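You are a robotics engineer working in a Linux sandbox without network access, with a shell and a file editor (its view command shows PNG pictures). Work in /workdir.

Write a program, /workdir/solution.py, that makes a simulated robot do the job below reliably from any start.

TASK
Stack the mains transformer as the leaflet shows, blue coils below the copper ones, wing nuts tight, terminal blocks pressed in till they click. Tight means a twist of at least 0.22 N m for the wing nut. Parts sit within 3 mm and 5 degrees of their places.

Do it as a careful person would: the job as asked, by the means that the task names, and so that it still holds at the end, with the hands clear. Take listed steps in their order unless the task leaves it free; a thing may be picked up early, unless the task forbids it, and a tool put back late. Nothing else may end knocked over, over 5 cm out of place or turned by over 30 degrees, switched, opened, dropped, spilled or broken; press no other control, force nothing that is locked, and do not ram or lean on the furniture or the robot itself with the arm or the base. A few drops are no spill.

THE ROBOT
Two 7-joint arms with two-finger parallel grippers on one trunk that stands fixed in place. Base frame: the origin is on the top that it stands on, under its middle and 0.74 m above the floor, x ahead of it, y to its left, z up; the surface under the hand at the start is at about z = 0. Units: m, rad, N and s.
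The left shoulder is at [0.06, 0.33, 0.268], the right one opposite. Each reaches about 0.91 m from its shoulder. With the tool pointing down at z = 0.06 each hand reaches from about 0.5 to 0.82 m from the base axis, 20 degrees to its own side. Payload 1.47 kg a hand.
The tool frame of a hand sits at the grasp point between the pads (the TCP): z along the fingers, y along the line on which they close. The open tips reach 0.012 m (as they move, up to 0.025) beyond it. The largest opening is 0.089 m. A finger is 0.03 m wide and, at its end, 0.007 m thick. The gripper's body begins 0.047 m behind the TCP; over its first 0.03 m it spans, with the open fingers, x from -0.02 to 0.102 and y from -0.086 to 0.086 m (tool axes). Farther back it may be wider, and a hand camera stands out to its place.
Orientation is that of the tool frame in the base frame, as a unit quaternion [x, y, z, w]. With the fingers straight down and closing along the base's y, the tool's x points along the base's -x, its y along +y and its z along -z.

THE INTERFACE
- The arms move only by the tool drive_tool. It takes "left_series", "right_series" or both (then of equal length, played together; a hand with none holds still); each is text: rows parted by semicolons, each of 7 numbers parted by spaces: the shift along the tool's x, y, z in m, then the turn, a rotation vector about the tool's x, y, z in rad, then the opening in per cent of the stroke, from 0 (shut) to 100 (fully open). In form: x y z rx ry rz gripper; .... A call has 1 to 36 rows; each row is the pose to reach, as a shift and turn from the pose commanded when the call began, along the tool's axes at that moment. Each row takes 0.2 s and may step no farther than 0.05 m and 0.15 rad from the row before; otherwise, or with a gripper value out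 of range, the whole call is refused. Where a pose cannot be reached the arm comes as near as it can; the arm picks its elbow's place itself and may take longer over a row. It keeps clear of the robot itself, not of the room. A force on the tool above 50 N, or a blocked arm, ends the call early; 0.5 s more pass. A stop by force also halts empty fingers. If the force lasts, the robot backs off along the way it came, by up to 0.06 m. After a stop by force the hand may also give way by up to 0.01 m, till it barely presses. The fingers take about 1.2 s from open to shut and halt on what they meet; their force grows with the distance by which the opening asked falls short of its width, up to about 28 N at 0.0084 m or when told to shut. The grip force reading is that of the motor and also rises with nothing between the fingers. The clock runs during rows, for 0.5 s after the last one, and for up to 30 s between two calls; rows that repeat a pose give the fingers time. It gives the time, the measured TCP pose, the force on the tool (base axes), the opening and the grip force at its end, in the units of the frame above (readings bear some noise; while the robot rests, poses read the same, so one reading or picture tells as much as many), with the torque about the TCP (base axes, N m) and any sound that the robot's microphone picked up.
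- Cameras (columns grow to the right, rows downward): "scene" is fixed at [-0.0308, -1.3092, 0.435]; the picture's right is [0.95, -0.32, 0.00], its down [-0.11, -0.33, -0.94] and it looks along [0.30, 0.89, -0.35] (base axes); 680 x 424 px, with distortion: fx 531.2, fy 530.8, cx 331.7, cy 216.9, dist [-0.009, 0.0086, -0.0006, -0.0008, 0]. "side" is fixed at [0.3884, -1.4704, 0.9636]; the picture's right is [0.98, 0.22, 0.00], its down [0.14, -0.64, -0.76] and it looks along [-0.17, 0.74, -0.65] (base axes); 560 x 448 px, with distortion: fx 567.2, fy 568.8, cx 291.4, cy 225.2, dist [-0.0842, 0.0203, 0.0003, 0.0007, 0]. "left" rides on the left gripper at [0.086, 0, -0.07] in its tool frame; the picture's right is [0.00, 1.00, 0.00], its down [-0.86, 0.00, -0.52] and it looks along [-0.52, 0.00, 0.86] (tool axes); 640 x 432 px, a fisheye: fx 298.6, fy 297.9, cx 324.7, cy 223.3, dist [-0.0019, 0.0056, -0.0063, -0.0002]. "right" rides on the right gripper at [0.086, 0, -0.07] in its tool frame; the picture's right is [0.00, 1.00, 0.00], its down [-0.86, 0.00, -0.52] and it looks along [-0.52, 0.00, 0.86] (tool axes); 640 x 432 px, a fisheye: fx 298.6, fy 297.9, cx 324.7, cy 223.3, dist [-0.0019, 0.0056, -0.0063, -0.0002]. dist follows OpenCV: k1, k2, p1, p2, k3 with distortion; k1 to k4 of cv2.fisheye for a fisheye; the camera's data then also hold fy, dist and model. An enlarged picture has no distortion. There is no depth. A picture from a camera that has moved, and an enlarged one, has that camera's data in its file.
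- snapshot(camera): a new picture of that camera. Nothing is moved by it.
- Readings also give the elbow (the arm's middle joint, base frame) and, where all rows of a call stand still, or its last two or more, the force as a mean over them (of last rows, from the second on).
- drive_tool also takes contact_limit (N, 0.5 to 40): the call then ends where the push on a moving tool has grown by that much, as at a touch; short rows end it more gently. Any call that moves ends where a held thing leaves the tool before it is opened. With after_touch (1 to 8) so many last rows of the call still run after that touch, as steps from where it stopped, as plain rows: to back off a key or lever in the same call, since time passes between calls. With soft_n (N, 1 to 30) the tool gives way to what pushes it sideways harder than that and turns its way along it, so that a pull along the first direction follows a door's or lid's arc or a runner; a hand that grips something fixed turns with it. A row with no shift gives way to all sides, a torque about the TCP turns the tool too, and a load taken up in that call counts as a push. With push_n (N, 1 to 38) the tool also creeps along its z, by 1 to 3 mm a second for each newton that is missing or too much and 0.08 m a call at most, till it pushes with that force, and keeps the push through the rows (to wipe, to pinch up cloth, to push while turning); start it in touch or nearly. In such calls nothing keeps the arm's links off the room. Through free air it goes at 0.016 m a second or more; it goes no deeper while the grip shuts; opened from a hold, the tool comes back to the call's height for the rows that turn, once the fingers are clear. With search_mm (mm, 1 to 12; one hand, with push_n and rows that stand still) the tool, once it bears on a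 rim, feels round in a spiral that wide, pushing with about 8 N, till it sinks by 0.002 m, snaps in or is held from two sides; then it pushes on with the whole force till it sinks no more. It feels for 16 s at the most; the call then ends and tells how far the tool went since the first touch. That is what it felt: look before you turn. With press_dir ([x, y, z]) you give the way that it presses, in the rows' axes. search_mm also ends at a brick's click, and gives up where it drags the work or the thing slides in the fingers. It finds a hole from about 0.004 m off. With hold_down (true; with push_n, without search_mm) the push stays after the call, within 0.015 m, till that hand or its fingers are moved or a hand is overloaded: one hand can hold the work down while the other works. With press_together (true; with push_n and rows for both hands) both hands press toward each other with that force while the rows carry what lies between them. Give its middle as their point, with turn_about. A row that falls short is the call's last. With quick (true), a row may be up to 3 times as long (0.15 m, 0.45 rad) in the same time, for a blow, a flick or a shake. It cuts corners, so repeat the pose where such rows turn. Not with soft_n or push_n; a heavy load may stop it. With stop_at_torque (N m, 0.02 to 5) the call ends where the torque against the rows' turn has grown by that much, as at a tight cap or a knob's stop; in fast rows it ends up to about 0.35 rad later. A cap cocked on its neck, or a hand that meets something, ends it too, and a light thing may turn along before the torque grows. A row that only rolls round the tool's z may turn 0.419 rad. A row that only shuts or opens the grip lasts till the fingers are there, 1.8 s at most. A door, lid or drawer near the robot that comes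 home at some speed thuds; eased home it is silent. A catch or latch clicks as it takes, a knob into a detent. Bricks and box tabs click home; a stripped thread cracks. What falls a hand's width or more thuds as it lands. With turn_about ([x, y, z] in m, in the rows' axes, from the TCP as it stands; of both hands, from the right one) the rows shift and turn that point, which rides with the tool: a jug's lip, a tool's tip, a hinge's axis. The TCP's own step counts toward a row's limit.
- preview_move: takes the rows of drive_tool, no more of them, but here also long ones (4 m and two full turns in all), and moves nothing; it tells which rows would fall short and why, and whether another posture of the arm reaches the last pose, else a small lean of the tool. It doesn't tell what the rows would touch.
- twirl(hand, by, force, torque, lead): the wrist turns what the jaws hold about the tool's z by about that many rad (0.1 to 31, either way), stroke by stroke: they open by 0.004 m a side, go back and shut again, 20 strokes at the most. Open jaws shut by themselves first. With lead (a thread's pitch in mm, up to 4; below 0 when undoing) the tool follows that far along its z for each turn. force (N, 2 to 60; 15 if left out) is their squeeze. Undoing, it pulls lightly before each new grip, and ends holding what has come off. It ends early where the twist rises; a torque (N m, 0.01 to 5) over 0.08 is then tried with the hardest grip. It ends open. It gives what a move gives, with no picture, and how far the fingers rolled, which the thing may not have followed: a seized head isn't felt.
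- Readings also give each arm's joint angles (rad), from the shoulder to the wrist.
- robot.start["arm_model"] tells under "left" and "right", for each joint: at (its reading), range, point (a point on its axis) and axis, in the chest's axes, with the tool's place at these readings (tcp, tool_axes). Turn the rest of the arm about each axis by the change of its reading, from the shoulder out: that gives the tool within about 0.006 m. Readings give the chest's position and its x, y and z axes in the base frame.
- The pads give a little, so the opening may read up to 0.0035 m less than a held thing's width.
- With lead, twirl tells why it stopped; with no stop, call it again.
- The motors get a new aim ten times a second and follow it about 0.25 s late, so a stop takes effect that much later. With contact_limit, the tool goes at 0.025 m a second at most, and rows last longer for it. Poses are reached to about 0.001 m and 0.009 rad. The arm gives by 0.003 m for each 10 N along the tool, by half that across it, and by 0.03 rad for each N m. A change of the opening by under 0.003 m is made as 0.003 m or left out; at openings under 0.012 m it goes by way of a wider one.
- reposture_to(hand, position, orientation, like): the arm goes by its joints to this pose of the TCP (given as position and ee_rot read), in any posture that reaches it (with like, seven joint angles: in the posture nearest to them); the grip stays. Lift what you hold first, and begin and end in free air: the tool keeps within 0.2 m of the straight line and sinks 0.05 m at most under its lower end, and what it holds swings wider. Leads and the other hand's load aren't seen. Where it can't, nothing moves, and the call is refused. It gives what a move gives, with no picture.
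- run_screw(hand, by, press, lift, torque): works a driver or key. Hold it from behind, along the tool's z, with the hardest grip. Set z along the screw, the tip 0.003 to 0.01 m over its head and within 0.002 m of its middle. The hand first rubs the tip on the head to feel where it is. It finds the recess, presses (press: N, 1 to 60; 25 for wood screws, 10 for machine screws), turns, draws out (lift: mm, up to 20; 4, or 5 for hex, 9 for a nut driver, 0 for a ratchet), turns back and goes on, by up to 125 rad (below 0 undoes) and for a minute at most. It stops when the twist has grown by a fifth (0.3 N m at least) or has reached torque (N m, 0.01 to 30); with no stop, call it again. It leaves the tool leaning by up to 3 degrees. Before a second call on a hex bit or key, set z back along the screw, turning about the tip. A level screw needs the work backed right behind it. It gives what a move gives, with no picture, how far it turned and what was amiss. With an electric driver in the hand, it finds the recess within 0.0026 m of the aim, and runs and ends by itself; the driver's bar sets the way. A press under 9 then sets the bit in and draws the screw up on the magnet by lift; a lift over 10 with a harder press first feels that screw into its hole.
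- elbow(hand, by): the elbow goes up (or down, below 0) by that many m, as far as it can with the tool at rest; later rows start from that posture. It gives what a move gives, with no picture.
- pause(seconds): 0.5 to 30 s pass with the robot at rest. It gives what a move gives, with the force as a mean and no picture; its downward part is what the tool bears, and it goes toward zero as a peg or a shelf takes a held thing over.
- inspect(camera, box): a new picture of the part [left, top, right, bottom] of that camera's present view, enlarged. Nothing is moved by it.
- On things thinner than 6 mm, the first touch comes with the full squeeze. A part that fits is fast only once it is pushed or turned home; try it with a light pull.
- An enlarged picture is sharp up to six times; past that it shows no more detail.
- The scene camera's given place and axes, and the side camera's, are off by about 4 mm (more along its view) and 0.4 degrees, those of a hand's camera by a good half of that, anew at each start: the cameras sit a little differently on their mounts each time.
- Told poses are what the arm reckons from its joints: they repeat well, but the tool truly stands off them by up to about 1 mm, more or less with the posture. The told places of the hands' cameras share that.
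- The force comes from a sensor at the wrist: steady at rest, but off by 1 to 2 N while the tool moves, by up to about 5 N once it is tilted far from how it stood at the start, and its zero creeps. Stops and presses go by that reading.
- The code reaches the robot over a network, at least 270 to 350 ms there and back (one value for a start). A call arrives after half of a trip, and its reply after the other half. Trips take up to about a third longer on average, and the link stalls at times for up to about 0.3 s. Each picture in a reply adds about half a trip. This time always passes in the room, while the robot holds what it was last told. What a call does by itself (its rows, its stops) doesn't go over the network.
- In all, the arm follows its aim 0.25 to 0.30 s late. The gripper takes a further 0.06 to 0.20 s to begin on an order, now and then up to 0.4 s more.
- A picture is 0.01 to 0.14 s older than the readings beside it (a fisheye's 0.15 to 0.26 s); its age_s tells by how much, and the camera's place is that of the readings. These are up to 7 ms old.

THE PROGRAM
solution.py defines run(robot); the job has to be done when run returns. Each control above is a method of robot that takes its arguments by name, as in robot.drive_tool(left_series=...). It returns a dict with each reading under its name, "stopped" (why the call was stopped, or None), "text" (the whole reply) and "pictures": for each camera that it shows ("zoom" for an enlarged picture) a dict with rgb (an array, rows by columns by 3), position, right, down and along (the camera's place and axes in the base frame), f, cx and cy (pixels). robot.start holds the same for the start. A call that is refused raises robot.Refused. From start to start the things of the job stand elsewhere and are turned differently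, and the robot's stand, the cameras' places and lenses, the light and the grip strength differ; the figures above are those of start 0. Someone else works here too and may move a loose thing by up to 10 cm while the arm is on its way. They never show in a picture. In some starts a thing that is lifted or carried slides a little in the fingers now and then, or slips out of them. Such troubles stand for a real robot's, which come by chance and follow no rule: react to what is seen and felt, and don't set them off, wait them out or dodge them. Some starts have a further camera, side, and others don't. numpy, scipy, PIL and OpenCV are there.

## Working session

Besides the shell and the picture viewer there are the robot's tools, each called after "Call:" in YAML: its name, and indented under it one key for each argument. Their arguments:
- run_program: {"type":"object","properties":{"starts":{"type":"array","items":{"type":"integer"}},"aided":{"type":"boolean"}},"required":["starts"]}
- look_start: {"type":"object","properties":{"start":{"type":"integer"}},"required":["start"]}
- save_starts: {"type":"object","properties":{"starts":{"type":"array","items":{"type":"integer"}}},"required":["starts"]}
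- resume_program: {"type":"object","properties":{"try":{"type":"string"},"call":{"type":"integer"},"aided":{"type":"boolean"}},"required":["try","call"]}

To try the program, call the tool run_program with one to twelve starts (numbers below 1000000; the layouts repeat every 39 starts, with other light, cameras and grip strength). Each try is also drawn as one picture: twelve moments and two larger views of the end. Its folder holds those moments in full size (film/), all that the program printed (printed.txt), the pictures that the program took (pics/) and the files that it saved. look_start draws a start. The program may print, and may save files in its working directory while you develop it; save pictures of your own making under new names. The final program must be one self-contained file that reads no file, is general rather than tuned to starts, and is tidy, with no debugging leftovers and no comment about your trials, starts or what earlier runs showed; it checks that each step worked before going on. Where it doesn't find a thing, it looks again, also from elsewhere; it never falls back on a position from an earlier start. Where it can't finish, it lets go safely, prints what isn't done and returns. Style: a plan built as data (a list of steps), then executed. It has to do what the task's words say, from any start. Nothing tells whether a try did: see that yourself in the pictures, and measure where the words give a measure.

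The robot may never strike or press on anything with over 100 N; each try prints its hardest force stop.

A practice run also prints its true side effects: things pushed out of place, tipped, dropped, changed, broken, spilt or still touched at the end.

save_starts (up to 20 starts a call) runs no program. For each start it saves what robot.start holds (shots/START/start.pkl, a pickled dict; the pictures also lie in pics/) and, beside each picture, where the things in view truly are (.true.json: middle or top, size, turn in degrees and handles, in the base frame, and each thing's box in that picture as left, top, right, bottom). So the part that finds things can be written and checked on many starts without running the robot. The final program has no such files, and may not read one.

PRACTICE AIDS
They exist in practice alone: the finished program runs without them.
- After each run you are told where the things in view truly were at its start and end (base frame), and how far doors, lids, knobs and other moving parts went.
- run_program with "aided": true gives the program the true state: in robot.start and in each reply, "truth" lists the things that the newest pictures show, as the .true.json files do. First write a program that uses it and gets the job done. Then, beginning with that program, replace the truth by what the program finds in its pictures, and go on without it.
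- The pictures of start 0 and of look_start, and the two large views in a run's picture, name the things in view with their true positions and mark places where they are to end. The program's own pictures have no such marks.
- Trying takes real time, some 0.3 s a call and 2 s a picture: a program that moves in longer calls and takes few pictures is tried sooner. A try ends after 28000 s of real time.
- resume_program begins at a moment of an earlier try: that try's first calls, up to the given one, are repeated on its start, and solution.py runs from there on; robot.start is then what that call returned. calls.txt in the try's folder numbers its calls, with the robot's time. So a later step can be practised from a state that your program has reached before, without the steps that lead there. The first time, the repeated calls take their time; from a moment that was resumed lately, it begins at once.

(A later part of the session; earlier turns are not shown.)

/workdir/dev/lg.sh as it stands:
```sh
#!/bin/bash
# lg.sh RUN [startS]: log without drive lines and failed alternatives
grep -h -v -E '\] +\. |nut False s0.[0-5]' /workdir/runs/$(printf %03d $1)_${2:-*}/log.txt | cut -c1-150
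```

Call:
run_program:
  starts: [1,3,5,6,7,8]

```text
start 1: the program ran to its end; ended at 1190 s after 566 calls; force stops 0; side effects: none; picture: runs/035_start1/film.png
truly, at the start (base frame, m): transformer core middle [0.382, -0.173, 0.075], turned -160.0 degrees; iron yoke middle [0.438, 0.223, 0.012], turned -134.0 degrees; clamp bar middle [0.215, -0.109, 0.016], turned -106.0 degrees; fibre spacer middle [0.371, 0.069, 0.02], turned -116.0 degrees; primary coil middle [0.208, 0.094, 0.014], turned 59.0 degrees; fibre spacer middle [0.333, -0.006, 0.02], turned -116.0 degrees; secondary coil middle [0.561, -0.399, 0.014], turned 38.0 degrees; stud sleeve middle [0.375, -0.37, 0.057], turned -92.0 degrees; steel washer middle [0.245, -0.365, 0.02], turned -92.0 degrees; fibre spacer middle [0.446, 0.032, 0.02], turned -116.0 degrees; primary coil middle [0.229, 0.246, 0.014], turned -28.0 degrees; fibre spacer middle [0.409, -0.043, 0.02], turned -116.0 degrees; secondary coil middle [0.147, -0.559, 0.014], turned 138.0 degrees; stud sleeve middle [0.37, -0.49, 0.057], turned -92.0 degrees; steel washer middle [0.24, -0.485, 0.02], turned -92.0 degrees; wing nut middle [0.161, -0.481, 0.008], turned -95.0 degrees
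truly, at the end (base frame, m): transformer core middle [0.382, -0.173, 0.075], turned -160.0 degrees; iron yoke middle [0.381, -0.173, 0.116], turned -160.0 degrees; clamp bar middle [0.382, -0.174, 0.132], turned 20.0 degrees; fibre spacer middle [0.346, -0.186, 0.071], turned 110.0 degrees; primary coil middle [0.418, -0.16, 0.054], turned 20.0 degrees; fibre spacer middle [0.346, -0.187, 0.037], turned 110.0 degrees; secondary coil middle [0.417, -0.161, 0.088], turned 110.0 degrees; stud sleeve middle [0.458, -0.146, 0.081], turned -73.0 degrees; steel washer middle [0.245, -0.365, 0.02], turned -92.0 degrees; fibre spacer middle [0.417, -0.16, 0.071], turned -161.0 degrees; primary coil middle [0.346, -0.187, 0.054], turned -70.0 degrees; fibre spacer middle [0.418, -0.161, 0.037], turned -160.0 degrees; secondary coil middle [0.346, -0.186, 0.088], turned -161.0 degrees; stud sleeve middle [0.306, -0.201, 0.081], turned -47.0 degrees; steel washer middle [0.24, -0.484, 0.02], turned -92.0 degrees; wing nut middle [0.161, -0.481, 0.008], turned -95.0 degrees
Stopped: a washer is nowhere to be seen. Not done: washer, washer, nut, nut, tightening the nuts, terminal, terminal.

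start 3: the program ran to its end; ended at 2168 s after 1000 calls; force stops 0; side effects: none; picture: runs/035_start3/film.png
truly, at the start (base frame, m): transformer core middle [0.333, -0.433, 0.075], turned 98.0 degrees; iron yoke middle [0.439, -0.544, 0.012], turned 86.0 degrees; clamp bar middle [0.209, -0.429, 0.016], turned -92.0 degrees; fibre spacer middle [0.204, -0.153, 0.02], turned -113.0 degrees; primary coil middle [0.305, -0.057, 0.014], turned 101.0 degrees; fibre spacer middle [0.171, -0.23, 0.02], turned -113.0 degrees; secondary coil middle [0.033, -0.74, 0.014], turned -154.0 degrees; stud sleeve middle [0.387, -0.651, 0.057], turned -86.0 degrees; steel washer middle [0.258, -0.659, 0.02], turned -86.0 degrees; fibre spacer middle [0.281, -0.186, 0.02], turned -113.0 degrees; primary coil middle [0.187, -0.041, 0.014], turned 84.0 degrees; fibre spacer middle [0.248, -0.264, 0.02], turned -113.0 degrees; secondary coil middle [0.087, -0.652, 0.014], turned -143.0 degrees; stud sleeve middle [0.395, -0.771, 0.057], turned -86.0 degrees; steel washer middle [0.265, -0.779, 0.02], turned -86.0 degrees; wing nut middle [0.241, -0.902, 0.008], turned 30.0 degrees
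truly, at the end (base frame, m): transformer core middle [0.333, -0.433, 0.075], turned 98.0 degrees; iron yoke middle [0.333, -0.433, 0.115], turned 98.0 degrees; clamp bar middle [0.333, -0.434, 0.131], turned -82.0 degrees; fibre spacer middle [0.338, -0.471, 0.071], turned 98.0 degrees; primary coil middle [0.328, -0.395, 0.054], turned -171.0 degrees; fibre spacer middle [0.328, -0.395, 0.071], turned -171.0 degrees; secondary coil middle [0.339, -0.471, 0.088], turned -82.0 degrees; stud sleeve middle [0.322, -0.353, 0.081], turned -49.0 degrees; steel washer middle [0.344, -0.514, 0.137], turned -123.0 degrees; fibre spacer middle [0.338, -0.471, 0.037], turned 98.0 degrees; primary coil middle [0.339, -0.471, 0.054], turned -82.0 degrees; fibre spacer middle [0.328, -0.395, 0.037], turned 8.0 degrees; secondary coil middle [0.327, -0.395, 0.088], turned -172.0 degrees; stud sleeve middle [0.345, -0.514, 0.081], turned -62.0 degrees; steel washer middle [0.322, -0.354, 0.137], turned -93.0 degrees; wing nut middle [0.344, -0.513, 0.149], turned 151.0 degrees
the washer is not where it was; looking for it
the terminal lies a little differently; trying again

start 5: the program ran to its end; ended at 1160 s after 538 calls; force stops 0; side effects: none; picture: runs/035_start5/film.png
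truly, at the start (base frame, m): transformer core middle [0.329, -0.191, 0.075], turned -91.0 degrees; iron yoke middle [0.451, -0.209, 0.012], turned -156.0 degrees; clamp bar middle [0.234, -0.149, 0.016], turned -90.0 degrees; fibre spacer middle [0.244, 0.115, 0.02], turned -108.0 degrees; primary coil middle [0.277, 0.284, 0.014], turned -114.0 degrees; fibre spacer middle [0.218, 0.035, 0.02], turned -108.0 degrees; secondary coil middle [0.348, -0.555, 0.014], turned 16.0 degrees; stud sleeve middle [0.364, -0.345, 0.057], turned -86.0 degrees; steel washer middle [0.234, -0.353, 0.02], turned -86.0 degrees; fibre spacer middle [0.324, 0.09, 0.02], turned -108.0 degrees; primary coil middle [0.419, 0.209, 0.014], turned -52.0 degrees; fibre spacer middle [0.298, 0.01, 0.02], turned -108.0 degrees; secondary coil middle [0.257, -0.56, 0.014], turned 65.0 degrees; stud sleeve middle [0.371, -0.465, 0.057], turned -86.0 degrees; steel washer middle [0.242, -0.473, 0.02], turned -86.0 degrees; wing nut middle [0.214, -0.271, 0.008], turned 12.0 degrees
truly, at the end (base frame, m): transformer core middle [0.329, -0.191, 0.075], turned -91.0 degrees; iron yoke middle [0.33, -0.191, 0.116], turned -91.0 degrees; clamp bar middle [0.33, -0.191, 0.132], turned -91.0 degrees; fibre spacer middle [0.329, -0.229, 0.071], turned 89.0 degrees; primary coil middle [0.329, -0.229, 0.054], turned 90.0 degrees; fibre spacer middle [0.329, -0.23, 0.037], turned 179.0 degrees; secondary coil middle [0.33, -0.153, 0.088], turned 180.0 degrees; stud sleeve middle [0.331, -0.111, 0.081], turned -42.0 degrees; steel washer middle [0.234, -0.353, 0.02], turned -86.0 degrees; fibre spacer middle [0.33, -0.153, 0.071], turned -90.0 degrees; primary coil middle [0.33, -0.153, 0.054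], turned 0.0 degrees; fibre spacer middle [0.33, -0.153, 0.037], turned -91.0 degrees; secondary coil middle [0.329, -0.23, 0.088], turned 179.0 degrees; stud sleeve middle [0.329, -0.273, 0.081], turned -43.0 degrees; steel washer middle [0.241, -0.473, 0.02], turned -86.0 degrees; wing nut middle [0.214, -0.271, 0.008], turned 12.0 degrees
Stopped: a washer is nowhere to be seen. Not done: washer, washer, nut, nut, tightening the nuts, terminal, terminal.

start 6: the program ran to its end; ended at 2071 s after 957 calls; force stops 0; side effects: none; picture: runs/035_start6/film.png
truly, at the start (base frame, m): transformer core middle [0.37, -0.293, 0.075], turned 10.0 degrees; iron yoke middle [0.424, -0.106, 0.012], turned -86.0 degrees; clamp bar middle [0.216, -0.241, 0.016], turned -99.0 degrees; fibre spacer middle [0.249, -0.011, 0.02], turned -86.0 degrees; primary coil middle [0.129, -0.069, 0.014], turned 73.0 degrees; fibre spacer middle [0.255, -0.094, 0.02], turned -86.0 degrees; secondary coil middle [0.139, -0.486, 0.014], turned -44.0 degrees; stud sleeve middle [0.388, -0.45, 0.057], turned -103.0 degrees; steel washer middle [0.261, -0.421, 0.02], turned -103.0 degrees; fibre spacer middle [0.333, -0.005, 0.02], turned -86.0 degrees; primary coil middle [0.356, 0.167, 0.014], turned -84.0 degrees; fibre spacer middle [0.339, -0.089, 0.02], turned -86.0 degrees; secondary coil middle [0.496, -0.675, 0.014], turned -91.0 degrees; stud sleeve middle [0.36, -0.567, 0.057], turned -103.0 degrees; steel washer middle [0.234, -0.538, 0.02], turned -103.0 degrees; wing nut middle [0.405, -0.641, 0.008], turned -28.0 degrees
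truly, at the end (base frame, m): transformer core middle [0.37, -0.293, 0.075], turned 10.0 degrees; iron yoke middle [0.371, -0.292, 0.115], turned -170.0 degrees; clamp bar middle [0.37, -0.293, 0.131], turned 10.0 degrees; fibre spacer middle [0.333, -0.3, 0.071], turned -170.0 degrees; primary coil middle [0.408, -0.286, 0.054], turned 100.0 degrees; fibre spacer middle [0.333, -0.3, 0.037], turned -170.0 degrees; secondary coil middle [0.408, -0.286, 0.088], turned 10.0 degrees; stud sleeve middle [0.45, -0.279, 0.081], turned -78.0 degrees; steel washer middle [0.291, -0.308, 0.137], turned -57.0 degrees; fibre spacer middle [0.408, -0.285, 0.071], turned -170.0 degrees; primary coil middle [0.333, -0.3, 0.054], turned 100.0 degrees; fibre spacer middle [0.408, -0.286, 0.037], turned -79.0 degrees; secondary coil middle [0.333, -0.299, 0.088], turned -80.0 degrees; stud sleeve middle [0.291, -0.307, 0.081], turned -50.0 degrees; steel washer middle [0.451, -0.278, 0.137], turned -78.0 degrees; wing nut middle [0.291, -0.307, 0.149], turned -115.0 degrees
the left arm finds no way there; trying again
the washer is not where it was; looking for it
the core is not seen where it was; trying again
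the terminal lies a little differently; trying again

start 7: the program ran to its end; ended at 2096 s after 877 calls; force stops 0; side effects: none; picture: runs/035_start7/film.png
truly, at the start (base frame, m): transformer core middle [0.388, -0.074, 0.075], turned -169.0 degrees; iron yoke middle [0.437, 0.377, 0.012], turned -14.0 degrees; clamp bar middle [0.212, 0.041, 0.016], turned -103.0 degrees; fibre spacer middle [0.329, 0.146, 0.02], turned -91.0 degrees; primary coil middle [0.382, 0.283, 0.014], turned 37.0 degrees; fibre spacer middle [0.327, 0.062, 0.02], turned -91.0 degrees; secondary coil middle [0.187, -0.444, 0.014], turned 143.0 degrees; stud sleeve middle [0.448, -0.271, 0.057], turned -107.0 degrees; steel washer middle [0.324, -0.233, 0.02], turned -107.0 degrees; fibre spacer middle [0.413, 0.144, 0.02], turned -91.0 degrees; primary coil middle [0.195, 0.288, 0.014], turned 30.0 degrees; fibre spacer middle [0.411, 0.06, 0.02], turned -91.0 degrees; secondary coil middle [0.164, -0.168, 0.014], turned -177.0 degrees; stud sleeve middle [0.414, -0.386, 0.057], turned -107.0 degrees; steel washer middle [0.289, -0.348, 0.02], turned -107.0 degrees; wing nut middle [0.295, -0.462, 0.008], turned 164.0 degrees
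truly, at the end (base frame, m): transformer core middle [0.388, -0.074, 0.075], turned -169.0 degrees; iron yoke middle [0.389, -0.074, 0.116], turned 12.0 degrees; clamp bar middle [0.388, -0.074, 0.132], turned -169.0 degrees; fibre spacer middle [0.351, -0.082, 0.071], turned 101.0 degrees; primary coil middle [0.425, -0.066, 0.054], turned 102.0 degrees; fibre spacer middle [0.351, -0.082, 0.037], turned 102.0 degrees; secondary coil middle [0.351, -0.082, 0.088], turned -78.0 degrees; stud sleeve middle [0.468, -0.058, 0.081], turned -77.0 degrees; steel washer middle [0.468, -0.058, 0.137], turned -124.0 degrees; fibre spacer middle [0.426, -0.066, 0.071], turned -169.0 degrees; primary coil middle [0.351, -0.081, 0.054], turned -169.0 degrees; fibre spacer middle [0.426, -0.066, 0.037], turned -169.0 degrees; secondary coil middle [0.425, -0.067, 0.088], turned 12.0 degrees; stud sleeve middle [0.309, -0.09, 0.081], turned -50.0 degrees; steel washer middle [0.309, -0.089, 0.137], turned -58.0 degrees; wing nut middle [0.468, -0.058, 0.149], turned -40.0 degrees
the washer is not where it was; looking for it
the left arm finds no way there; trying again
the fingers did not close on the nut; trying again
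the nut is not where it was; looking for it
the fingers did not close on the nut; trying again
the nut is not where it was; looking for it
Stopped: the nut did not get to its place. Not done: nut, tightening the nuts, terminal, terminal.

start 8: the program ran to its end; ended at 1030 s after 417 calls; force stops 0; side effects: none; picture: runs/035_start8/film.png
truly, at the start (base frame, m): transformer core middle [0.405, 0.098, 0.075], turned 66.0 degrees; iron yoke middle [0.095, 0.174, 0.012], turned -112.0 degrees; clamp bar middle [0.24, 0.113, 0.016], turned -126.0 degrees; fibre spacer middle [0.196, 0.367, 0.02], turned -97.0 degrees; primary coil middle [0.26, 0.451, 0.014], turned 86.0 degrees; fibre spacer middle [0.186, 0.284, 0.02], turned -97.0 degrees; secondary coil middle [0.461, -0.13, 0.014], turned 97.0 degrees; stud sleeve middle [0.378, -0.068, 0.057], turned -94.0 degrees; steel washer middle [0.248, -0.06, 0.02], turned -94.0 degrees; fibre spacer middle [0.28, 0.357, 0.02], turned -97.0 degrees; primary coil middle [0.39, 0.347, 0.014], turned -131.0 degrees; fibre spacer middle [0.269, 0.273, 0.02], turned -97.0 degrees; secondary coil middle [0.259, -0.294, 0.014], turned -64.0 degrees; stud sleeve middle [0.37, -0.188, 0.057], turned -94.0 degrees; steel washer middle [0.241, -0.179, 0.02], turned -94.0 degrees; wing nut middle [0.243, -0.365, 0.008], turned 105.0 degrees
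truly, at the end (base frame, m): transformer core middle [0.405, 0.098, 0.075], turned 66.0 degrees; iron yoke middle [0.095, 0.174, 0.012], turned -112.0 degrees; clamp bar middle [0.24, 0.113, 0.016], turned -126.0 degrees; fibre spacer middle [0.39, 0.064, 0.071], turned -114.0 degrees; primary coil middle [0.39, 0.064, 0.054], turned 156.0 degrees; fibre spacer middle [0.39, 0.063, 0.037], turned 156.0 degrees; secondary coil middle [0.421, 0.134, 0.088], turned 66.0 degrees; stud sleeve middle [0.378, -0.068, 0.057], turned -94.0 degrees; steel washer middle [0.248, -0.06, 0.02], turned -94.0 degrees; fibre spacer middle [0.421, 0.133, 0.071], turned -114.0 degrees; primary coil middle [0.421, 0.133, 0.054], turned -24.0 degrees; fibre spacer middle [0.421, 0.133, 0.037], turned -114.0 degrees; secondary coil middle [0.39, 0.063, 0.088], turned -114.0 degrees; stud sleeve middle [0.37, -0.188, 0.057], turned -94.0 degrees; steel washer middle [0.241, -0.179, 0.02], turned -94.0 degrees; wing nut middle [0.243, -0.365, 0.008], turned 105.0 degrees
the right arm finds no way there; trying again
the blue coil is not where it was; looking for it
the blue coil slipped from the fingers; looking for it
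Stopped: no hand can bring the yoke to its place. Not done: yoke, sleeve, sleeve, bar, washer, washer, nut, nut, tightening the nuts, terminal, terminal.
```

```bash
cd /workdir; for s in 1 5; do echo == $s; dev/lg.sh 35 start$s | grep -E 'FIND|CALIB' ; dev/lg.sh 35 start$s | tail -32; done
```

```text
== 1
[22 43 42s] FIND core ['(380.9 -175.7 0.0 y19.5 t0.0) 0.72']
[22 43 61s] FIND bar ['(214.4 -109.8 16.0 y74.1 t0.0) 1.04']
[22 43 74s] FIND spacer ['(334.4 -8.4 20.0 y63.2 t0.0) 0.99', '(446.4 29.1 20.0 y63.6 t0.0) 0.96', '(371.9 66.4 20.0 y63.4 t0.0) 0.95', '(412.8 -42.4 
[22 43 84s] FIND blue coil ['(235.2 246.8 14.0 y62.3 t0.0) 0.98', '(208.3 92.6 14.0 y58.7 t0.0) 0.88']
[34 87 96s] CALIBRATED right True [ 0.72 -2.2   1.07  1.18 -1.06 -3.25]
[49 120 110s] CALIBRATED left True [-0.22  0.16 -0.61 -1.6  -4.2  -1.79]
[49 120 133s] FIND core ['(382.0 -172.9 0.0 y19.8 t0.0) 0.81']
[49 120 150s] FIND board ['(308.7 -426.9 0.0 y87.6 t0.0) 1.07']
[49 120 163s] FIND bar ['(215.5 -107.9 16.0 y74.3 t0.0) 1.04']
[49 120 176s] FIND spacer ['(411.1 -43.5 20.0 y63.9 t0.0) 1.00', '(446.7 31.7 20.0 y63.7 t0.0) 1.00', '(372.1 68.6 20.0 y63.6 t0.0) 1.00', '(334.9 -6.
[49 120 188s] FIND blue coil ['(232.9 245.9 14.0 y62.3 t0.0) 0.99', '(208.7 94.3 14.0 y58.9 t0.0) 0.98']
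[49 120 201s] FIND copper coil ['(561.4 -399.1 14.0 y38.5 t0.0) 1.03', '(148.6 -557.8 14.0 y47.8 t0.0) 0.97']
[49 120 205s] FIND sleeve ['(371.3 -489.7 57.0 y-0.0 t0.0) 1.13', '(376.0 -370.1 57.0 y0.0 t0.0) 1.08']
[49 120 211s] FIND washer []
[49 120 228s] FIND yoke ['(440.9 224.4 12.0 y46.1 t0.0) 0.86']
[49 120 248s] FIND terminal ['(268.4 -603.9 9.0 y-13.5 t0.0) 0.62', '(394.5 -280.2 9.0 y143.3 t0.0) 0.60']
[49 120 265s] FIND nut ['(371.0 -555.3 8.0 y34.9 t0.0) 0.80', '(162.4 -480.4 8.0 y-93.3 t0.0) 0.63']
[102 257 309s] FIND board []
[102 257 309s] FIND bar []
[102 257 309s] FIND spacer []
[102 257 309s] FIND blue coil []
[102 257 309s] FIND copper coil []
[102 257 309s] FIND sleeve []
[102 257 318s] FIND washer []
[102 257 318s] FIND yoke []
[102 257 318s] FIND terminal []
[102 257 318s] FIND nut []
[501 1059 707s] FIND washer []
[550 1153 755s] FIND washer ['(182.0 -716.3 19.5 y0.0 t0.0) 0.43']
[426 916 626s] LEG sleeve (371.3 -489.7 57.0 y-0.0 t0.0) right w15 (371.3 -489.7 110.8 h-30 l-0) -> (305.6 -201.1 133.8 h20 l0) last 1.2s
[432 923 630s]   measure#61 core True s0.92 (382.0 -174.2 0.8 y19.5 t0.1) moved [-0.19 -0.55  0.8 ] 0.2deg
[435 929 632s]   measure#62 sleeve True s1.24 (370.9 -490.1 57.0 y-0.0 t0.0) moved [-0.41 -0.43 -0.  ] 0.0deg
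[443 944 638s]   measure#63 sleeve True s1.01 (303.7 -202.2 208.6 y49.8 t0.3) moved [-1.63 -0.94 -1.6 ] 0.2deg
[443 944 638s]   LOAD sleeve held [-0.43  0.28 -0.25] [-0.2  -0.63  0.  ]
[444 944 640s]   measure#64 core True s0.93 (382.0 -174.2 0.4 y19.5 t0.1) moved [-0.    0.03  0.41] 0.1deg
[452 965 655s]   measure#65 sleeve True s1.10 (306.2 -201.3 80.5 y49.6 t0.1) moved [ 0.45 -0.06  0.  ] 0.0deg
[452 965 655s] LEG bar (215.5 -107.9 16.0 y74.3 t0.0) left w30 (215.5 -107.9 35.0 h-106 l0) -> (382.1 -174.0 150.4 h20 l-0) last 0.5s
[461 988 664s]   measure#66 core True s0.74 (382.4 -174.5 0.0 y19.5 t0.2) moved [ 0.41 -0.28  0.01] 0.2deg
[464 994 666s]   measure#67 bar True s1.11 (215.5 -109.6 16.0 y74.2 t0.1) moved [-0.01 -1.68 -0.03] 0.1deg
[472 1010 675s]   measure#68 bar True s0.95 (381.6 -174.1 165.5 y-160.5 t0.5) moved [-0.28  0.2  -0.26] 0.5deg
[472 1010 675s]   LOAD bar held [ 0.   -0.28  0.1 ] [-0.01  0.51  0.06]
[473 1010 676s]   measure#69 core True s0.70 (382.4 -174.3 0.0 y19.5 t0.2) moved [-0.    0.15  0.04] 0.2deg
[481 1027 690s]   measure#70 bar True s1.10 (382.6 -174.9 131.1 y-160.4 t0.2) moved [ 0.68 -0.61  0.04] 0.1deg
[481 1027 690s]  > seek
[501 1059 707s] FIND washer []
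[514 1083 718s]   preview: right hand would fall short: row 24, 25  ... tched; short by 0.008 m and 0.035 rad; no clear posture reaches the last pose 
[515 1083 719s]   preview: right hand would fall short: row 25 (row ... tched; short by 0.003 m and 0.052 rad; no clear posture reaches the last pose 
[516 1083 719s]   preview: right hand would fall short: row 25 (row ... tched; short by 0.006 m and 0.035 rad; no clear posture reaches the last pose 
[517 1083 719s]   preview: right hand would fall short: row 25 (row ... tched; short by 0.008 m and 0.017 rad; no clear posture reaches the last pose 
[517 1083 719s]  > straighten
[521 1092 723s]   preview: right hand would fall short: row 22, 23  ... etched; short by 0.017 m and 0.07 rad; no clear posture reaches the last pose 
[522 1092 724s]   preview: right hand would fall short: row 23 (row ... etched; short by 0.01 m and 0.035 rad; no clear posture reaches the last pose 
[523 1092 725s]   preview: right hand would fall short: row 14, 15, ... etched; short by 0.06 m and 0.035 rad; no clear posture reaches the last pose 
[524 1092 726s]   preview: right hand would fall short: row 23 (row ... tched; short by 0.009 m and 0.017 rad; no clear posture reaches the last pose 
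[525 1092 726s]   preview: right hand would fall short: row 23 (row ... tched; short by 0.011 m and 0.017 rad; no clear posture reaches the last pose 
[525 1092 726s] TROUBLE in swing : the right arm finds no way there
[550 1153 755s] FIND washer ['(182.0 -716.3 19.5 y0.0 t0.0) 0.43']
[564 1183 769s] LOCATE#71 washer guess (182.0 -716.3 19.5 y0.0 t0.0) -> (190.4 -739.2 10.6 y104.2 t27.2) slant 83 s0.54 4 views 4s None
[564 1183 769s] TROUBLE in seek : a washer is nowhere to be seen
[564 1183 769s]  > withdraw
[566 1190 771s] END
== 5
[22 41 44s] FIND core ['(330.5 -192.8 0.0 y89.3 t0.0) 0.84']
[22 41 61s] FIND bar ['(234.2 -150.6 16.0 y89.0 t0.0) 1.03']
[22 41 73s] FIND spacer ['(300.2 8.8 20.0 y71.9 t0.0) 0.97', '(220.0 34.5 20.0 y71.8 t0.0) 0.95', '(325.7 88.5 20.0 y71.7 t0.0) 0.95', '(245.7 114.4 2
[22 41 80s] FIND blue coil ['(420.6 209.3 14.0 y37.6 t0.0) 1.00', '(280.5 284.5 14.0 y65.3 t0.0) 0.95']
[34 86 93s] CALIBRATED right True [-2.04 -0.97  2.08  2.14 -1.45 -2.31]
[49 120 109s] CALIBRATED left True [ 1.54 -0.88 -2.03 -1.2  -6.45 -3.69]
[49 120 135s] FIND core ['(329.8 -190.9 -0.0 y89.4 t0.0) 0.84']
[49 120 151s] FIND board ['(302.8 -408.6 -0.0 y93.4 t0.0) 1.07']
[49 120 163s] FIND bar ['(233.4 -148.7 16.0 y89.3 t0.0) 1.04']
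[49 120 175s] FIND spacer ['(298.6 9.9 20.0 y72.1 t0.0) 0.97', '(218.7 35.3 20.0 y72.0 t0.0) 0.96', '(244.0 114.9 20.0 y71.6 t0.0) 0.95', '(323.9 89.3
[49 120 185s] FIND blue coil ['(419.2 209.9 14.0 y37.8 t0.0) 1.00', '(278.2 285.1 14.0 y65.4 t0.0) 0.96']
[49 120 195s] FIND copper coil ['(348.2 -554.1 14.0 y15.4 t0.0) 1.08', '(256.8 -559.2 14.0 y65.0 t0.0) 1.03']
[49 120 200s] FIND sleeve ['(364.5 -344.7 57.0 y0.0 t0.0) 1.20', '(371.5 -464.2 57.0 y0.0 t0.0) 1.06']
[49 120 205s] FIND washer []
[49 120 223s] FIND yoke ['(451.5 -208.2 12.0 y24.1 t0.0) 0.91']
[49 120 243s] FIND terminal ['(544.2 -522.1 9.0 y27.3 t0.0) 0.55', '(85.4 -443.0 9.0 y141.4 t0.0) 0.47']
[49 120 258s] FIND nut ['(213.9 -270.1 8.0 y11.6 t0.0) 0.75', '(470.0 -427.8 8.0 y-84.9 t0.0) 0.67']
[102 262 302s] FIND board []
[102 262 302s] FIND bar []
[102 262 302s] FIND spacer []
[102 262 302s] FIND blue coil []
[102 262 302s] FIND copper coil []
[102 262 302s] FIND sleeve []
[102 262 310s] FIND washer []
[102 262 310s] FIND yoke []
[102 262 310s] FIND terminal []
[102 262 310s] FIND nut []
[449 972 643s] FIND washer ['(165.3 -719.0 19.5 y-0.0 t0.0) 0.58', '(182.2 -724.0 1.5 y0.0 t0.0) 0.40']
[522 1119 714s] FIND washer ['(464.1 -417.5 1.5 y0.0 t0.0) 0.55']
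[384 846 579s]   measure#54 sleeve True s1.19 (371.6 -465.5 57.0 y0.0 t0.0) moved [ 0.12 -1.31 -0.  ] 0.0deg
[392 861 585s]   measure#55 sleeve True s0.90 (327.0 -272.7 208.1 y44.3 t0.6) moved [-0.71 -0.37 -0.8 ] 0.4deg
[392 861 585s]   LOAD sleeve held [-0.54  0.21 -0.37] [-0.06 -0.05 -0.  ]
[393 861 586s]   measure#56 core True s0.95 (329.2 -191.6 -0.8 y89.2 t0.1) moved [ 0.17  0.02 -0.75] 0.1deg
[401 883 598s]   measure#57 sleeve True s1.12 (328.0 -272.8 79.4 y44.3 t0.1) moved [ 0.07 -0.41  0.  ] 0.1deg
[401 883 600s] LEG bar (233.4 -148.7 16.0 y89.3 t0.0) right w30 (233.6 -137.5 39.5 h89 l-30) -> (329.2 -180.0 153.7 h89 l-30) last 2.4s
[407 894 605s]   measure#58 core True s0.84 (329.1 -191.6 -0.2 y89.2 t0.1) moved [-0.1   0.03 -0.16] 0.1deg
[410 898 607s]   measure#59 bar True s1.10 (233.6 -149.8 16.0 y89.5 t0.0) moved [ 0.19 -1.06  0.01] 0.2deg
[418 912 612s]   measure#60 bar True s0.89 (328.8 -191.2 165.9 y89.0 t0.5) moved [-0.44  0.39  0.34] 0.2deg
[418 912 612s]   LOAD bar held [-0.11 -0.44 -0.21] [ 0.13 -0.04  0.01]
[419 912 614s]   measure#61 core True s0.85 (329.0 -191.5 -0.2 y89.2 t0.1) moved [-0.08  0.05 -0.2 ] 0.1deg
[427 929 624s]   measure#62 bar True s0.94 (329.8 -192.1 130.8 y89.0 t0.1) moved [ 0.86 -0.75  0.03] 0.1deg
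[427 929 624s]  > seek
[449 972 643s] FIND washer ['(165.3 -719.0 19.5 y-0.0 t0.0) 0.58', '(182.2 -724.0 1.5 y0.0 t0.0) 0.40']
[461 999 656s] LOCATE#63 washer guess (165.3 -719.0 19.5 y-0.0 t0.0) -> (169.3 -737.2 11.9 y64.7 t40.8) slant 70 s0.29 4 views 3s None
[473 1026 668s] LOCATE#64 washer guess (182.2 -724.0 1.5 y0.0 t0.0) -> (190.5 -742.4 10.0 y108.7 t27.9) slant 80 s0.39 4 views 1s None
[486 1047 679s]   preview: right hand would fall short: row 24, 25  ... tched; short by 0.013 m and 0.052 rad; no clear posture reaches the last pose 
[487 1047 679s]   preview: right hand would fall short: row 25 (row ... tched; short by 0.003 m and 0.052 rad; no clear posture reaches the last pose 
[488 1047 680s]   preview: right hand would fall short: row 25 (row ... tched; short by 0.006 m and 0.035 rad; no clear posture reaches the last pose 
[489 1047 680s]   preview: right hand would fall short: row 25 (row ... tched; short by 0.008 m and 0.017 rad; no clear posture reaches the last pose 
[489 1047 680s]  > straighten
[493 1056 684s]   preview: right hand would fall short: row 22, 23  ... etched; short by 0.01 m and 0.035 rad; no clear posture reaches the last pose 
[494 1056 685s]   preview: right hand would fall short: row 23 (row ... etched; short by 0.01 m and 0.035 rad; no clear posture reaches the last pose 
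[495 1056 686s]   preview: right hand would fall short: row 14, 15, ... etched; short by 0.05 m and 0.035 rad; no clear posture reaches the last pose 
[496 1056 687s]   preview: right hand would fall short: row 23 (row ... tched; short by 0.009 m and 0.017 rad; no clear posture reaches the last pose 
[497 1056 688s]   preview: right hand would fall short: row 23 (row ... tched; short by 0.011 m and 0.017 rad; no clear posture reaches the last pose 
[497 1056 688s] TROUBLE in swing : the right arm finds no way there
[522 1119 714s] FIND washer ['(464.1 -417.5 1.5 y0.0 t0.0) 0.55']
[536 1153 727s] LOCATE#65 washer guess (464.1 -417.5 1.5 y0.0 t0.0) -> (457.7 -425.8 14.4 y-82.4 t26.2) slant 89 s0.11 4 views 2s None
[536 1153 727s] TROUBLE in seek : a washer is nowhere to be seen
[536 1153 727s]  > withdraw
[538 1160 729s] END
```

View /workdir/runs/035_start3/film.png

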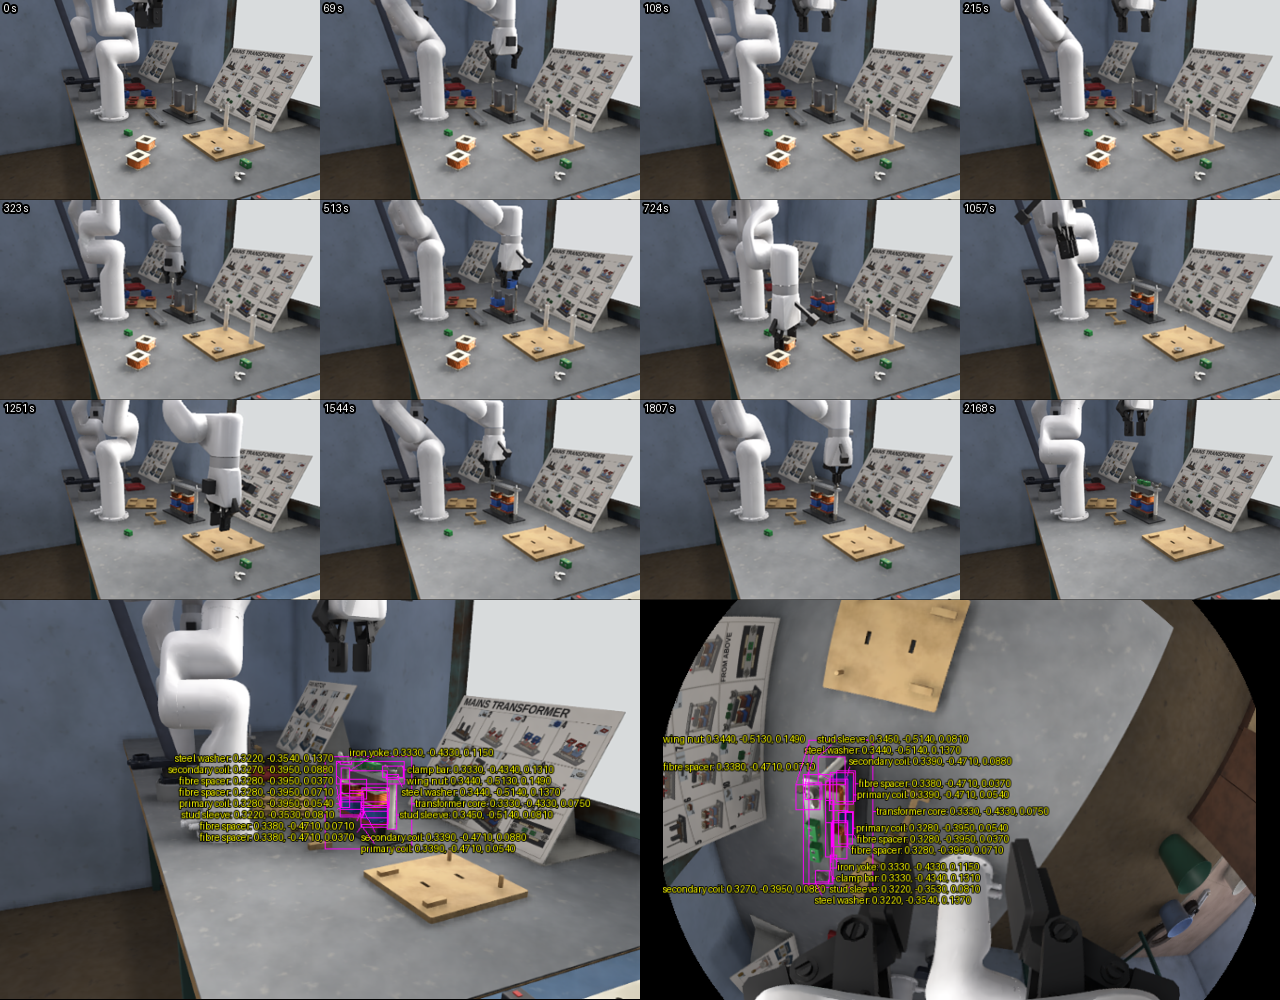

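```bash
cd /workdir && for s in 3 6; do echo == $s; dev/lg.sh 35 start$s | grep -E 'FIND (wash|board|term|nut)|TROUBLE|LOCATE|SEARCH|LEG (wash|nut|term)|SLID|False|straighten' ; done
```

```text
== 3
[39 101 98s]  > straighten
[42 108 101s] TROUBLE in swing : the left arm finds no way there
[48 116 133s] FIND board ['(326.8 -714.7 0.0 y93.4 t0.0) 1.06']
[48 116 184s] FIND washer []
[48 116 218s] FIND terminal ['(297.2 -860.1 9.0 y-82.0 t0.0) 0.54']
[48 116 244s] FIND nut ['(497.2 -461.4 8.0 y-93.8 t0.0) 0.84', '(240.9 -901.2 8.0 y29.0 t0.0) 0.65']
[67 179 263s]  > straighten
[75 188 269s] TROUBLE in swing : the right arm finds no way there
[93 233 284s] FIND board []
[93 233 286s] FIND washer ['(1.6 -735.0 19.5 y0.0 t0.0) 0.49']
[93 233 305s] FIND terminal ['(62.8 -537.3 9.0 y114.1 t0.0) 0.45']
[93 233 305s] FIND nut []
[389 870 593s]   LOAD sleeve SLID [-1.42  0.03 -0.24] [ 0.08  0.81 -0.  ]
[453 989 670s] LEG washer (1.6 -735.0 19.5 y0.0 t0.0) right w24 (1.6 -735.0 40.2 h-105 l0) -> (321.3 -353.2 157.2 h-7 l0) last 0.9s
[462 1007 678s]   measure#70 washer False s0.00 (1.6 -735.0 19.5 y0.0 t0.0) moved [0. 0. 0.] 0.0deg
[462 1007 678s] TROUBLE in take : the washer is not where it was
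[474 1028 686s] SEARCH#71 washer [   1.58 -735.02   80.  ] 4 views
[486 1083 742s] LOCATE#72 washer guess (-89.4 -673.9 12.1 y64.9 t40.7) -> (-89.8 -675.5 8.7 y69.1 t28.2) slant 79 s0.32 4 views 3s None
[498 1108 754s] LOCATE#73 washer guess (-84.2 -640.1 12.1 y-120.2 t40.7) -> (-89.7 -663.6 9.4 y69.5 t28.1) slant 79 s0.39 4 views 3s None
[510 1134 768s] LOCATE#74 washer guess (-88.1 -781.8 7.6 y92.6 t26.3) -> (-87.0 -774.1 6.5 y153.2 t0.0) slant 0 s0.01 4 views 5s None
[522 1160 779s] LOCATE#75 washer guess (-88.1 -876.7 7.6 y92.6 t26.3) -> (-87.6 -877.1 6.0 y25.7 t0.0) slant 0 s-0.03 4 views 3s None
[541 1201 796s] FIND washer ['(265.0 -778.1 19.5 y-0.0 t0.0) 0.85', '(257.7 -658.1 19.5 y-0.0 t0.0) 0.77']
[554 1228 807s] LOCATE#76 washer guess (265.0 -778.1 19.5 y-0.0 t0.0) -> (264.8 -779.2 19.9 y0.0 t0.0) slant 0 s1.04 4 views 2s None
[554 1228 808s] LEG washer (264.8 -779.2 19.9 y0.0 t0.0) right w24 (264.8 -779.2 40.7 h0 l-0) -> (321.6 -353.0 157.2 h-7 l-0) last 0.9s
[600 1319 855s] FIND washer ['(257.7 -657.9 19.5 y0.0 t0.0) 0.73']
[612 1346 867s] LOCATE#83 washer guess (257.7 -657.9 19.5 y0.0 t0.0) -> (256.5 -659.4 20.4 y-0.0 t0.0) slant 0 s1.04 4 views 3s None
[612 1346 868s] LEG washer (256.5 -659.4 20.4 y-0.0 t0.0) right w24 (256.5 -659.4 41.1 h-0 l-0) -> (344.6 -513.4 157.4 h-37 l-0) last 1.1s
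[638 1397 916s] LEG nut (497.2 -461.4 8.0 y-93.8 t0.0) right w39 (492.2 -461.1 27.3 h176 l-0) -> (328.9 -335.1 160.0 h-112 l90) last 15.1s
[741 1616 1133s] LEG nut (240.9 -901.2 8.0 y29.0 t0.0) right w39 (243.3 -905.6 27.3 h-61 l0) -> (345.5 -532.2 161.5 h98 l90) last 6.4s
[872 1883 1367s] LEG terminal (62.8 -537.3 9.0 y114.1 t0.0) right w28 (61.5 -537.9 30.2 h24 l30) -> (440.0 -334.1 30.2 h90 l30) stop 7.6s
[888 1927 1385s]   measure#134 terminal False s0.58 (440.0 -332.6 9.0 y180.0 t0.0) moved [0. 0. 0.] 0.0deg
[888 1927 1385s]   measure#136 terminal False s0.20 (440.0 -332.6 8.0 y180.0 t0.0) moved [0. 0. 0.] 0.0deg
[888 1927 1385s]   measure#137 terminal False s0.39 (440.0 -332.6 9.0 y-0.0 t0.0) moved [0. 0. 0.] 0.0deg
[888 1927 1385s]   measure#138 terminal False s0.24 (440.0 -332.6 8.0 y-0.0 t0.0) moved [0. 0. 0.] 0.0deg
[888 1927 1385s]   measure#140 terminal False s0.60 (440.0 -332.6 9.0 y-0.0 t0.0) moved [0. 0. 0.] 0.0deg
[888 1927 1390s] LEG terminal (440.1 -332.5 9.0 y0.2 t0.0) right w28 (440.0 -313.4 27.2 h-90 l60) -> (379.9 -711.5 37.1 h3 l-30) stop 4.8s
[898 1954 1400s]   measure#143 terminal False s0.21 (440.1 -332.5 8.0 y0.2 t0.0) moved [0. 0. 0.] 0.0deg
[898 1954 1400s]   measure#144 terminal False s0.43 (440.1 -332.5 9.0 y0.2 t0.0) moved [0. 0. 0.] 0.0deg
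[898 1954 1401s]   measure#149 terminal False s0.32 (440.1 -332.5 8.0 y-179.8 t0.0) moved [0. 0. 0.] 0.0deg
[907 1976 1412s]   LOAD terminal SLID [ 2.04  0.11 -3.07] [ 0.05  1.26 -0.07]
[918 1993 1423s]   measure#156 terminal False s0.46 (360.9 -712.3 19.4 y93.8 t0.0) moved [0. 0. 0.] 0.0deg
[918 1993 1424s]   measure#161 terminal False s0.51 (360.9 -712.3 19.4 y-86.2 t0.0) moved [0. 0. 0.] 0.0deg
[918 1993 1424s] LEG terminal (357.2 -712.1 18.4 y93.7 t0.0) right w18 (357.2 -712.2 37.7 h-86 l-0) -> (331.1 -412.1 162.3 h-82 l0) last 0.2s
[927 2009 1432s]   measure#166 terminal False s0.59 (357.2 -712.1 19.4 y93.7 t0.0) moved [0. 0. 0.] 0.0deg
[927 2009 1433s]   measure#170 terminal False s0.59 (357.2 -712.1 19.4 y-86.3 t0.0) moved [0. 0. 0.] 0.0deg
[941 2043 1465s] LEG terminal (297.2 -860.1 9.0 y-82.0 t0.0) right w28 (278.4 -862.7 27.2 h8 l60) -> (379.1 -711.1 37.5 h4 l-30) stop 4.5s
[950 2063 1474s]   measure#177 terminal False s0.38 (297.2 -860.1 8.0 y-82.0 t0.0) moved [0. 0. 0.] 0.0deg
[950 2063 1474s]   measure#178 terminal False s0.54 (297.2 -860.1 9.0 y98.0 t0.0) moved [0. 0. 0.] 0.0deg
[950 2063 1474s]   measure#179 terminal False s0.34 (297.2 -860.1 8.0 y98.0 t0.0) moved [0. 0. 0.] 0.0deg
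[950 2063 1474s] TROUBLE in take : the terminal lies a little differently
[950 2063 1478s] LEG terminal (296.6 -861.1 9.0 y96.0 t0.0) right w28 (277.7 -863.1 27.2 h6 l60) -> (376.9 -710.9 37.4 h4 l-30) stop 4.0s
[959 2083 1487s]   measure#184 terminal False s0.33 (296.6 -861.1 8.0 y96.0 t0.0) moved [0. 0. 0.] 0.0deg
[959 2083 1487s]   measure#185 terminal False s0.54 (296.6 -861.1 9.0 y96.0 t0.0) moved [0. 0. 0.] 0.0deg
[959 2083 1488s]   measure#190 terminal False s0.42 (296.6 -861.1 8.0 y-84.0 t0.0) moved [0. 0. 0.] 0.0deg
[975 2114 1503s]   measure#195 terminal False s0.45 (358.6 -712.0 19.4 y93.8 t0.0) moved [0. 0. 0.] 0.0deg
[975 2114 1503s]   measure#200 terminal False s0.50 (358.6 -712.0 19.4 y-86.2 t0.0) moved [0. 0. 0.] 0.0deg
[975 2114 1504s] LEG terminal (358.5 -711.7 18.4 y93.8 t0.1) right w18 (358.5 -711.7 37.7 h-86 l0) -> (335.6 -454.6 163.2 h-82 l-0) last 0.2s
[984 2130 1511s]   measure#205 terminal False s0.53 (358.5 -711.7 19.4 y93.8 t0.0) moved [0. 0. 0.] 0.0deg
[984 2130 1512s]   measure#207 terminal False s0.58 (358.5 -711.7 19.4 y-86.2 t0.0) moved [0. 0. 0.] 0.0deg
[984 2130 1512s]   measure#209 terminal False s0.48 (358.5 -711.7 19.4 y-86.2 t0.0) moved [0. 0. 0.] 0.0deg
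== 6
[48 118 134s] FIND board ['(310.4 -493.4 0.0 y77.2 t0.0) 1.06']
[48 118 193s] FIND washer ['(165.7 -826.1 19.5 y-0.0 t0.0) 0.42']
[48 118 227s] FIND terminal []
[48 118 253s] FIND nut ['(462.4 -481.3 8.0 y161.2 t0.0) 0.79', '(405.5 -640.0 8.0 y-28.0 t0.0) 0.76']
[66 174 271s]  > straighten
[74 183 276s] TROUBLE in swing : the right arm finds no way there
[92 229 291s] FIND board []
[92 229 297s] FIND washer ['(233.6 -537.3 19.5 y-0.0 t0.0) 1.09']
[92 229 321s] FIND terminal ['(209.3 -697.7 9.0 y51.6 t0.0) 0.53', '(144.5 -628.8 9.0 y-111.4 t0.0) 0.47']
[92 229 321s] FIND nut []
[415 897 633s]  > straighten
[423 905 642s] TROUBLE in swing : the left arm finds no way there
[452 982 693s] LEG washer (233.6 -537.3 19.5 y-0.0 t0.0) right w24 (233.6 -537.3 40.2 h-15 l0) -> (449.7 -278.3 156.9 h10 l-0) last 1.7s
[481 1044 732s] LEG washer (165.7 -826.1 19.5 y-0.0 t0.0) right w24 (165.7 -826.1 40.2 h-75 l-0) -> (290.1 -308.1 157.0 h11 l0) last 1.4s
[490 1061 739s]   measure#70 washer False s0.04 (165.7 -826.1 19.5 y-0.0 t0.0) moved [0. 0. 0.] 0.0deg
[490 1061 739s] TROUBLE in take : the washer is not where it was
[502 1082 747s] SEARCH#71 washer [ 165.73 -826.14   80.  ] 4 views
[514 1137 810s] LOCATE#72 washer guess (108.5 -759.8 3.0 y-179.9 t26.3) -> (118.9 -758.7 9.6 y11.8 t26.7) slant 84 s0.41 4 views 1s None
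[526 1163 820s] LOCATE#73 washer guess (68.2 -759.8 3.0 y-179.9 t26.3) -> (69.5 -758.5 9.1 y13.6 t26.9) slant 83 s0.42 4 views 1s None
[538 1189 830s] LOCATE#74 washer guess (164.4 -759.8 3.0 y-179.9 t26.3) -> (174.9 -758.0 4.6 y64.4 t0.0) slant 0 s-0.06 4 views 1s None
[550 1215 840s] LOCATE#75 washer guess (233.3 -761.1 7.6 y-179.9 t26.3) -> (232.4 -758.0 6.7 y8.9 t26.5) slant 86 s0.10 4 views 1s None
[572 1256 856s] FIND washer ['(260.6 -420.8 19.5 y-0.0 t0.0) 1.03']
[584 1283 869s] LOCATE#76 washer guess (260.6 -420.8 19.5 y-0.0 t0.0) -> (259.6 -420.7 20.0 y0.0 t0.0) slant 0 s1.11 4 views 4s None
[584 1283 870s] LEG washer (259.6 -420.7 20.0 y0.0 t0.0) right w24 (256.3 -418.8 44.1 h-30 l-15) -> (286.4 -308.1 160.5 h11 l-15) last 1.2s
[611 1334 914s] LEG nut (462.4 -481.3 8.0 y161.2 t0.0) right w39 (464.0 -476.6 27.3 h71 l0) -> (452.4 -296.5 160.9 h101 l90) last 12.4s
[618 1357 921s]   measure#82 core False s0.52 (368.9 -292.0 0.0 y10.7 t0.0) moved [0. 0. 0.] 0.0deg
[618 1357 922s]   measure#83 core False s0.52 (368.9 -292.0 0.0 y10.7 t0.0) moved [0. 0. 0.] 0.0deg
[618 1357 922s] TROUBLE in measure_holder : the core is not seen where it was
[618 1357 933s] LEG nut (462.4 -481.3 8.0 y161.2 t0.0) right w39 (464.0 -476.6 27.3 h71 l0) -> (445.0 -258.0 161.3 h-79 l90) last 11.3s
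[629 1401 947s]   measure#86 nut False s0.60 (462.4 -481.3 8.0 y161.2 t18.3) moved [0. 0. 0.] 0.0deg
[726 1595 1146s] LEG nut (405.5 -640.0 8.0 y-28.0 t0.0) right w39 (397.7 -654.8 26.3 h62 l60) -> (307.6 -300.0 172.3 h9 l-30) last 5.7s
[853 1841 1377s] LEG terminal (144.5 -628.8 9.0 y-111.4 t0.0) right w28 (143.1 -628.3 25.8 h-21 l-0) -> (500.0 -453.9 25.8 h90 l-0) stop 5.2s
[856 1851 1380s]   measure#122 terminal False s0.43 (144.5 -628.8 9.0 y-111.4 t0.0) moved [0. 0. 0.] 0.0deg
[856 1851 1380s]   measure#123 terminal False s0.19 (144.5 -628.8 8.0 y-111.4 t0.0) moved [0. 0. 0.] 0.0deg
[856 1851 1381s]   measure#124 terminal False s0.33 (144.5 -628.8 9.0 y68.6 t0.0) moved [0. 0. 0.] 0.0deg
[856 1851 1381s]   measure#125 terminal False s0.50 (144.5 -628.8 8.0 y68.6 t0.0) moved [0. 0. 0.] 0.0deg
[856 1851 1381s]   measure#127 terminal False s0.35 (144.5 -628.8 9.0 y68.6 t0.0) moved [0. 0. 0.] 0.0deg
[856 1851 1381s] TROUBLE in take : the terminal lies a little differently
[856 1851 1384s] LEG terminal (144.0 -627.5 9.0 y70.4 t0.0) right w28 (126.0 -621.1 27.2 h-20 l60) -> (362.3 -505.2 37.1 h-13 l-30) stop 2.9s
[866 1873 1392s]   measure#130 terminal False s0.41 (144.0 -627.5 8.0 y70.4 t0.0) moved [0. 0. 0.] 0.0deg
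[866 1873 1392s]   measure#131 terminal False s0.49 (144.0 -627.5 9.0 y70.4 t0.0) moved [0. 0. 0.] 0.0deg
[866 1873 1392s]   measure#136 terminal False s0.46 (144.0 -627.5 8.0 y-109.6 t0.0) moved [0. 0. 0.] 0.0deg
[882 1906 1408s]   measure#141 terminal False s0.46 (343.9 -501.7 19.0 y77.3 t0.0) moved [0. 0. 0.] 0.0deg
[882 1906 1408s]   measure#146 terminal False s0.51 (343.9 -501.7 19.0 y-102.7 t0.0) moved [0. 0. 0.] 0.0deg
[882 1906 1408s] LEG terminal (343.2 -501.7 18.0 y77.7 t0.1) right w18 (343.2 -501.8 37.3 h-102 l-0) -> (349.8 -296.7 161.8 h10 l-0) last 0.2s
[891 1921 1417s]   measure#149 terminal False s0.58 (343.2 -501.7 19.0 y77.7 t0.0) moved [0. 0. 0.] 0.0deg
[891 1921 1417s]   measure#151 terminal False s0.51 (343.2 -501.7 19.0 y77.7 t0.0) moved [0. 0. 0.] 0.0deg
[891 1921 1418s]   measure#153 terminal False s0.59 (343.2 -501.7 19.0 y-102.3 t0.0) moved [0. 0. 0.] 0.0deg
[891 1921 1418s]   measure#155 terminal False s0.51 (343.2 -501.7 19.0 y-102.3 t0.0) moved [0. 0. 0.] 0.0deg
[905 1953 1443s] LEG terminal (209.3 -697.7 9.0 y51.6 t0.0) right w28 (224.3 -709.5 27.2 h142 l60) -> (361.7 -505.7 37.0 h-13 l-30) stop 3.3s
[915 1979 1452s]   measure#161 terminal False s0.56 (209.3 -697.7 9.0 y51.6 t0.0) moved [0. 0. 0.] 0.0deg
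[915 1979 1452s]   measure#164 terminal False s0.54 (209.3 -697.7 8.0 y-128.4 t0.0) moved [0. 0. 0.] 0.0deg
[932 2015 1468s]   measure#172 terminal False s0.51 (343.9 -501.6 18.9 y-102.7 t0.0) moved [0. 0. 0.] 0.0deg
[932 2015 1468s]   measure#173 terminal False s0.44 (343.9 -501.6 18.9 y77.3 t0.0) moved [0. 0. 0.] 0.0deg
[932 2015 1469s] LEG terminal (342.9 -502.1 18.0 y78.3 t0.0) right w18 (342.9 -502.1 37.3 h-102 l-0) -> (390.3 -289.1 162.6 h10 l-0) last 0.3s
[941 2029 1477s]   measure#179 terminal False s0.59 (342.9 -502.1 19.0 y78.3 t0.0) moved [0. 0. 0.] 0.0deg
[941 2029 1477s]   measure#181 terminal False s0.54 (342.9 -502.1 19.0 y78.3 t0.0) moved [0. 0. 0.] 0.0deg
[941 2029 1477s]   measure#185 terminal False s0.50 (342.9 -502.1 19.0 y-101.7 t0.0) moved [0. 0. 0.] 0.0deg
```

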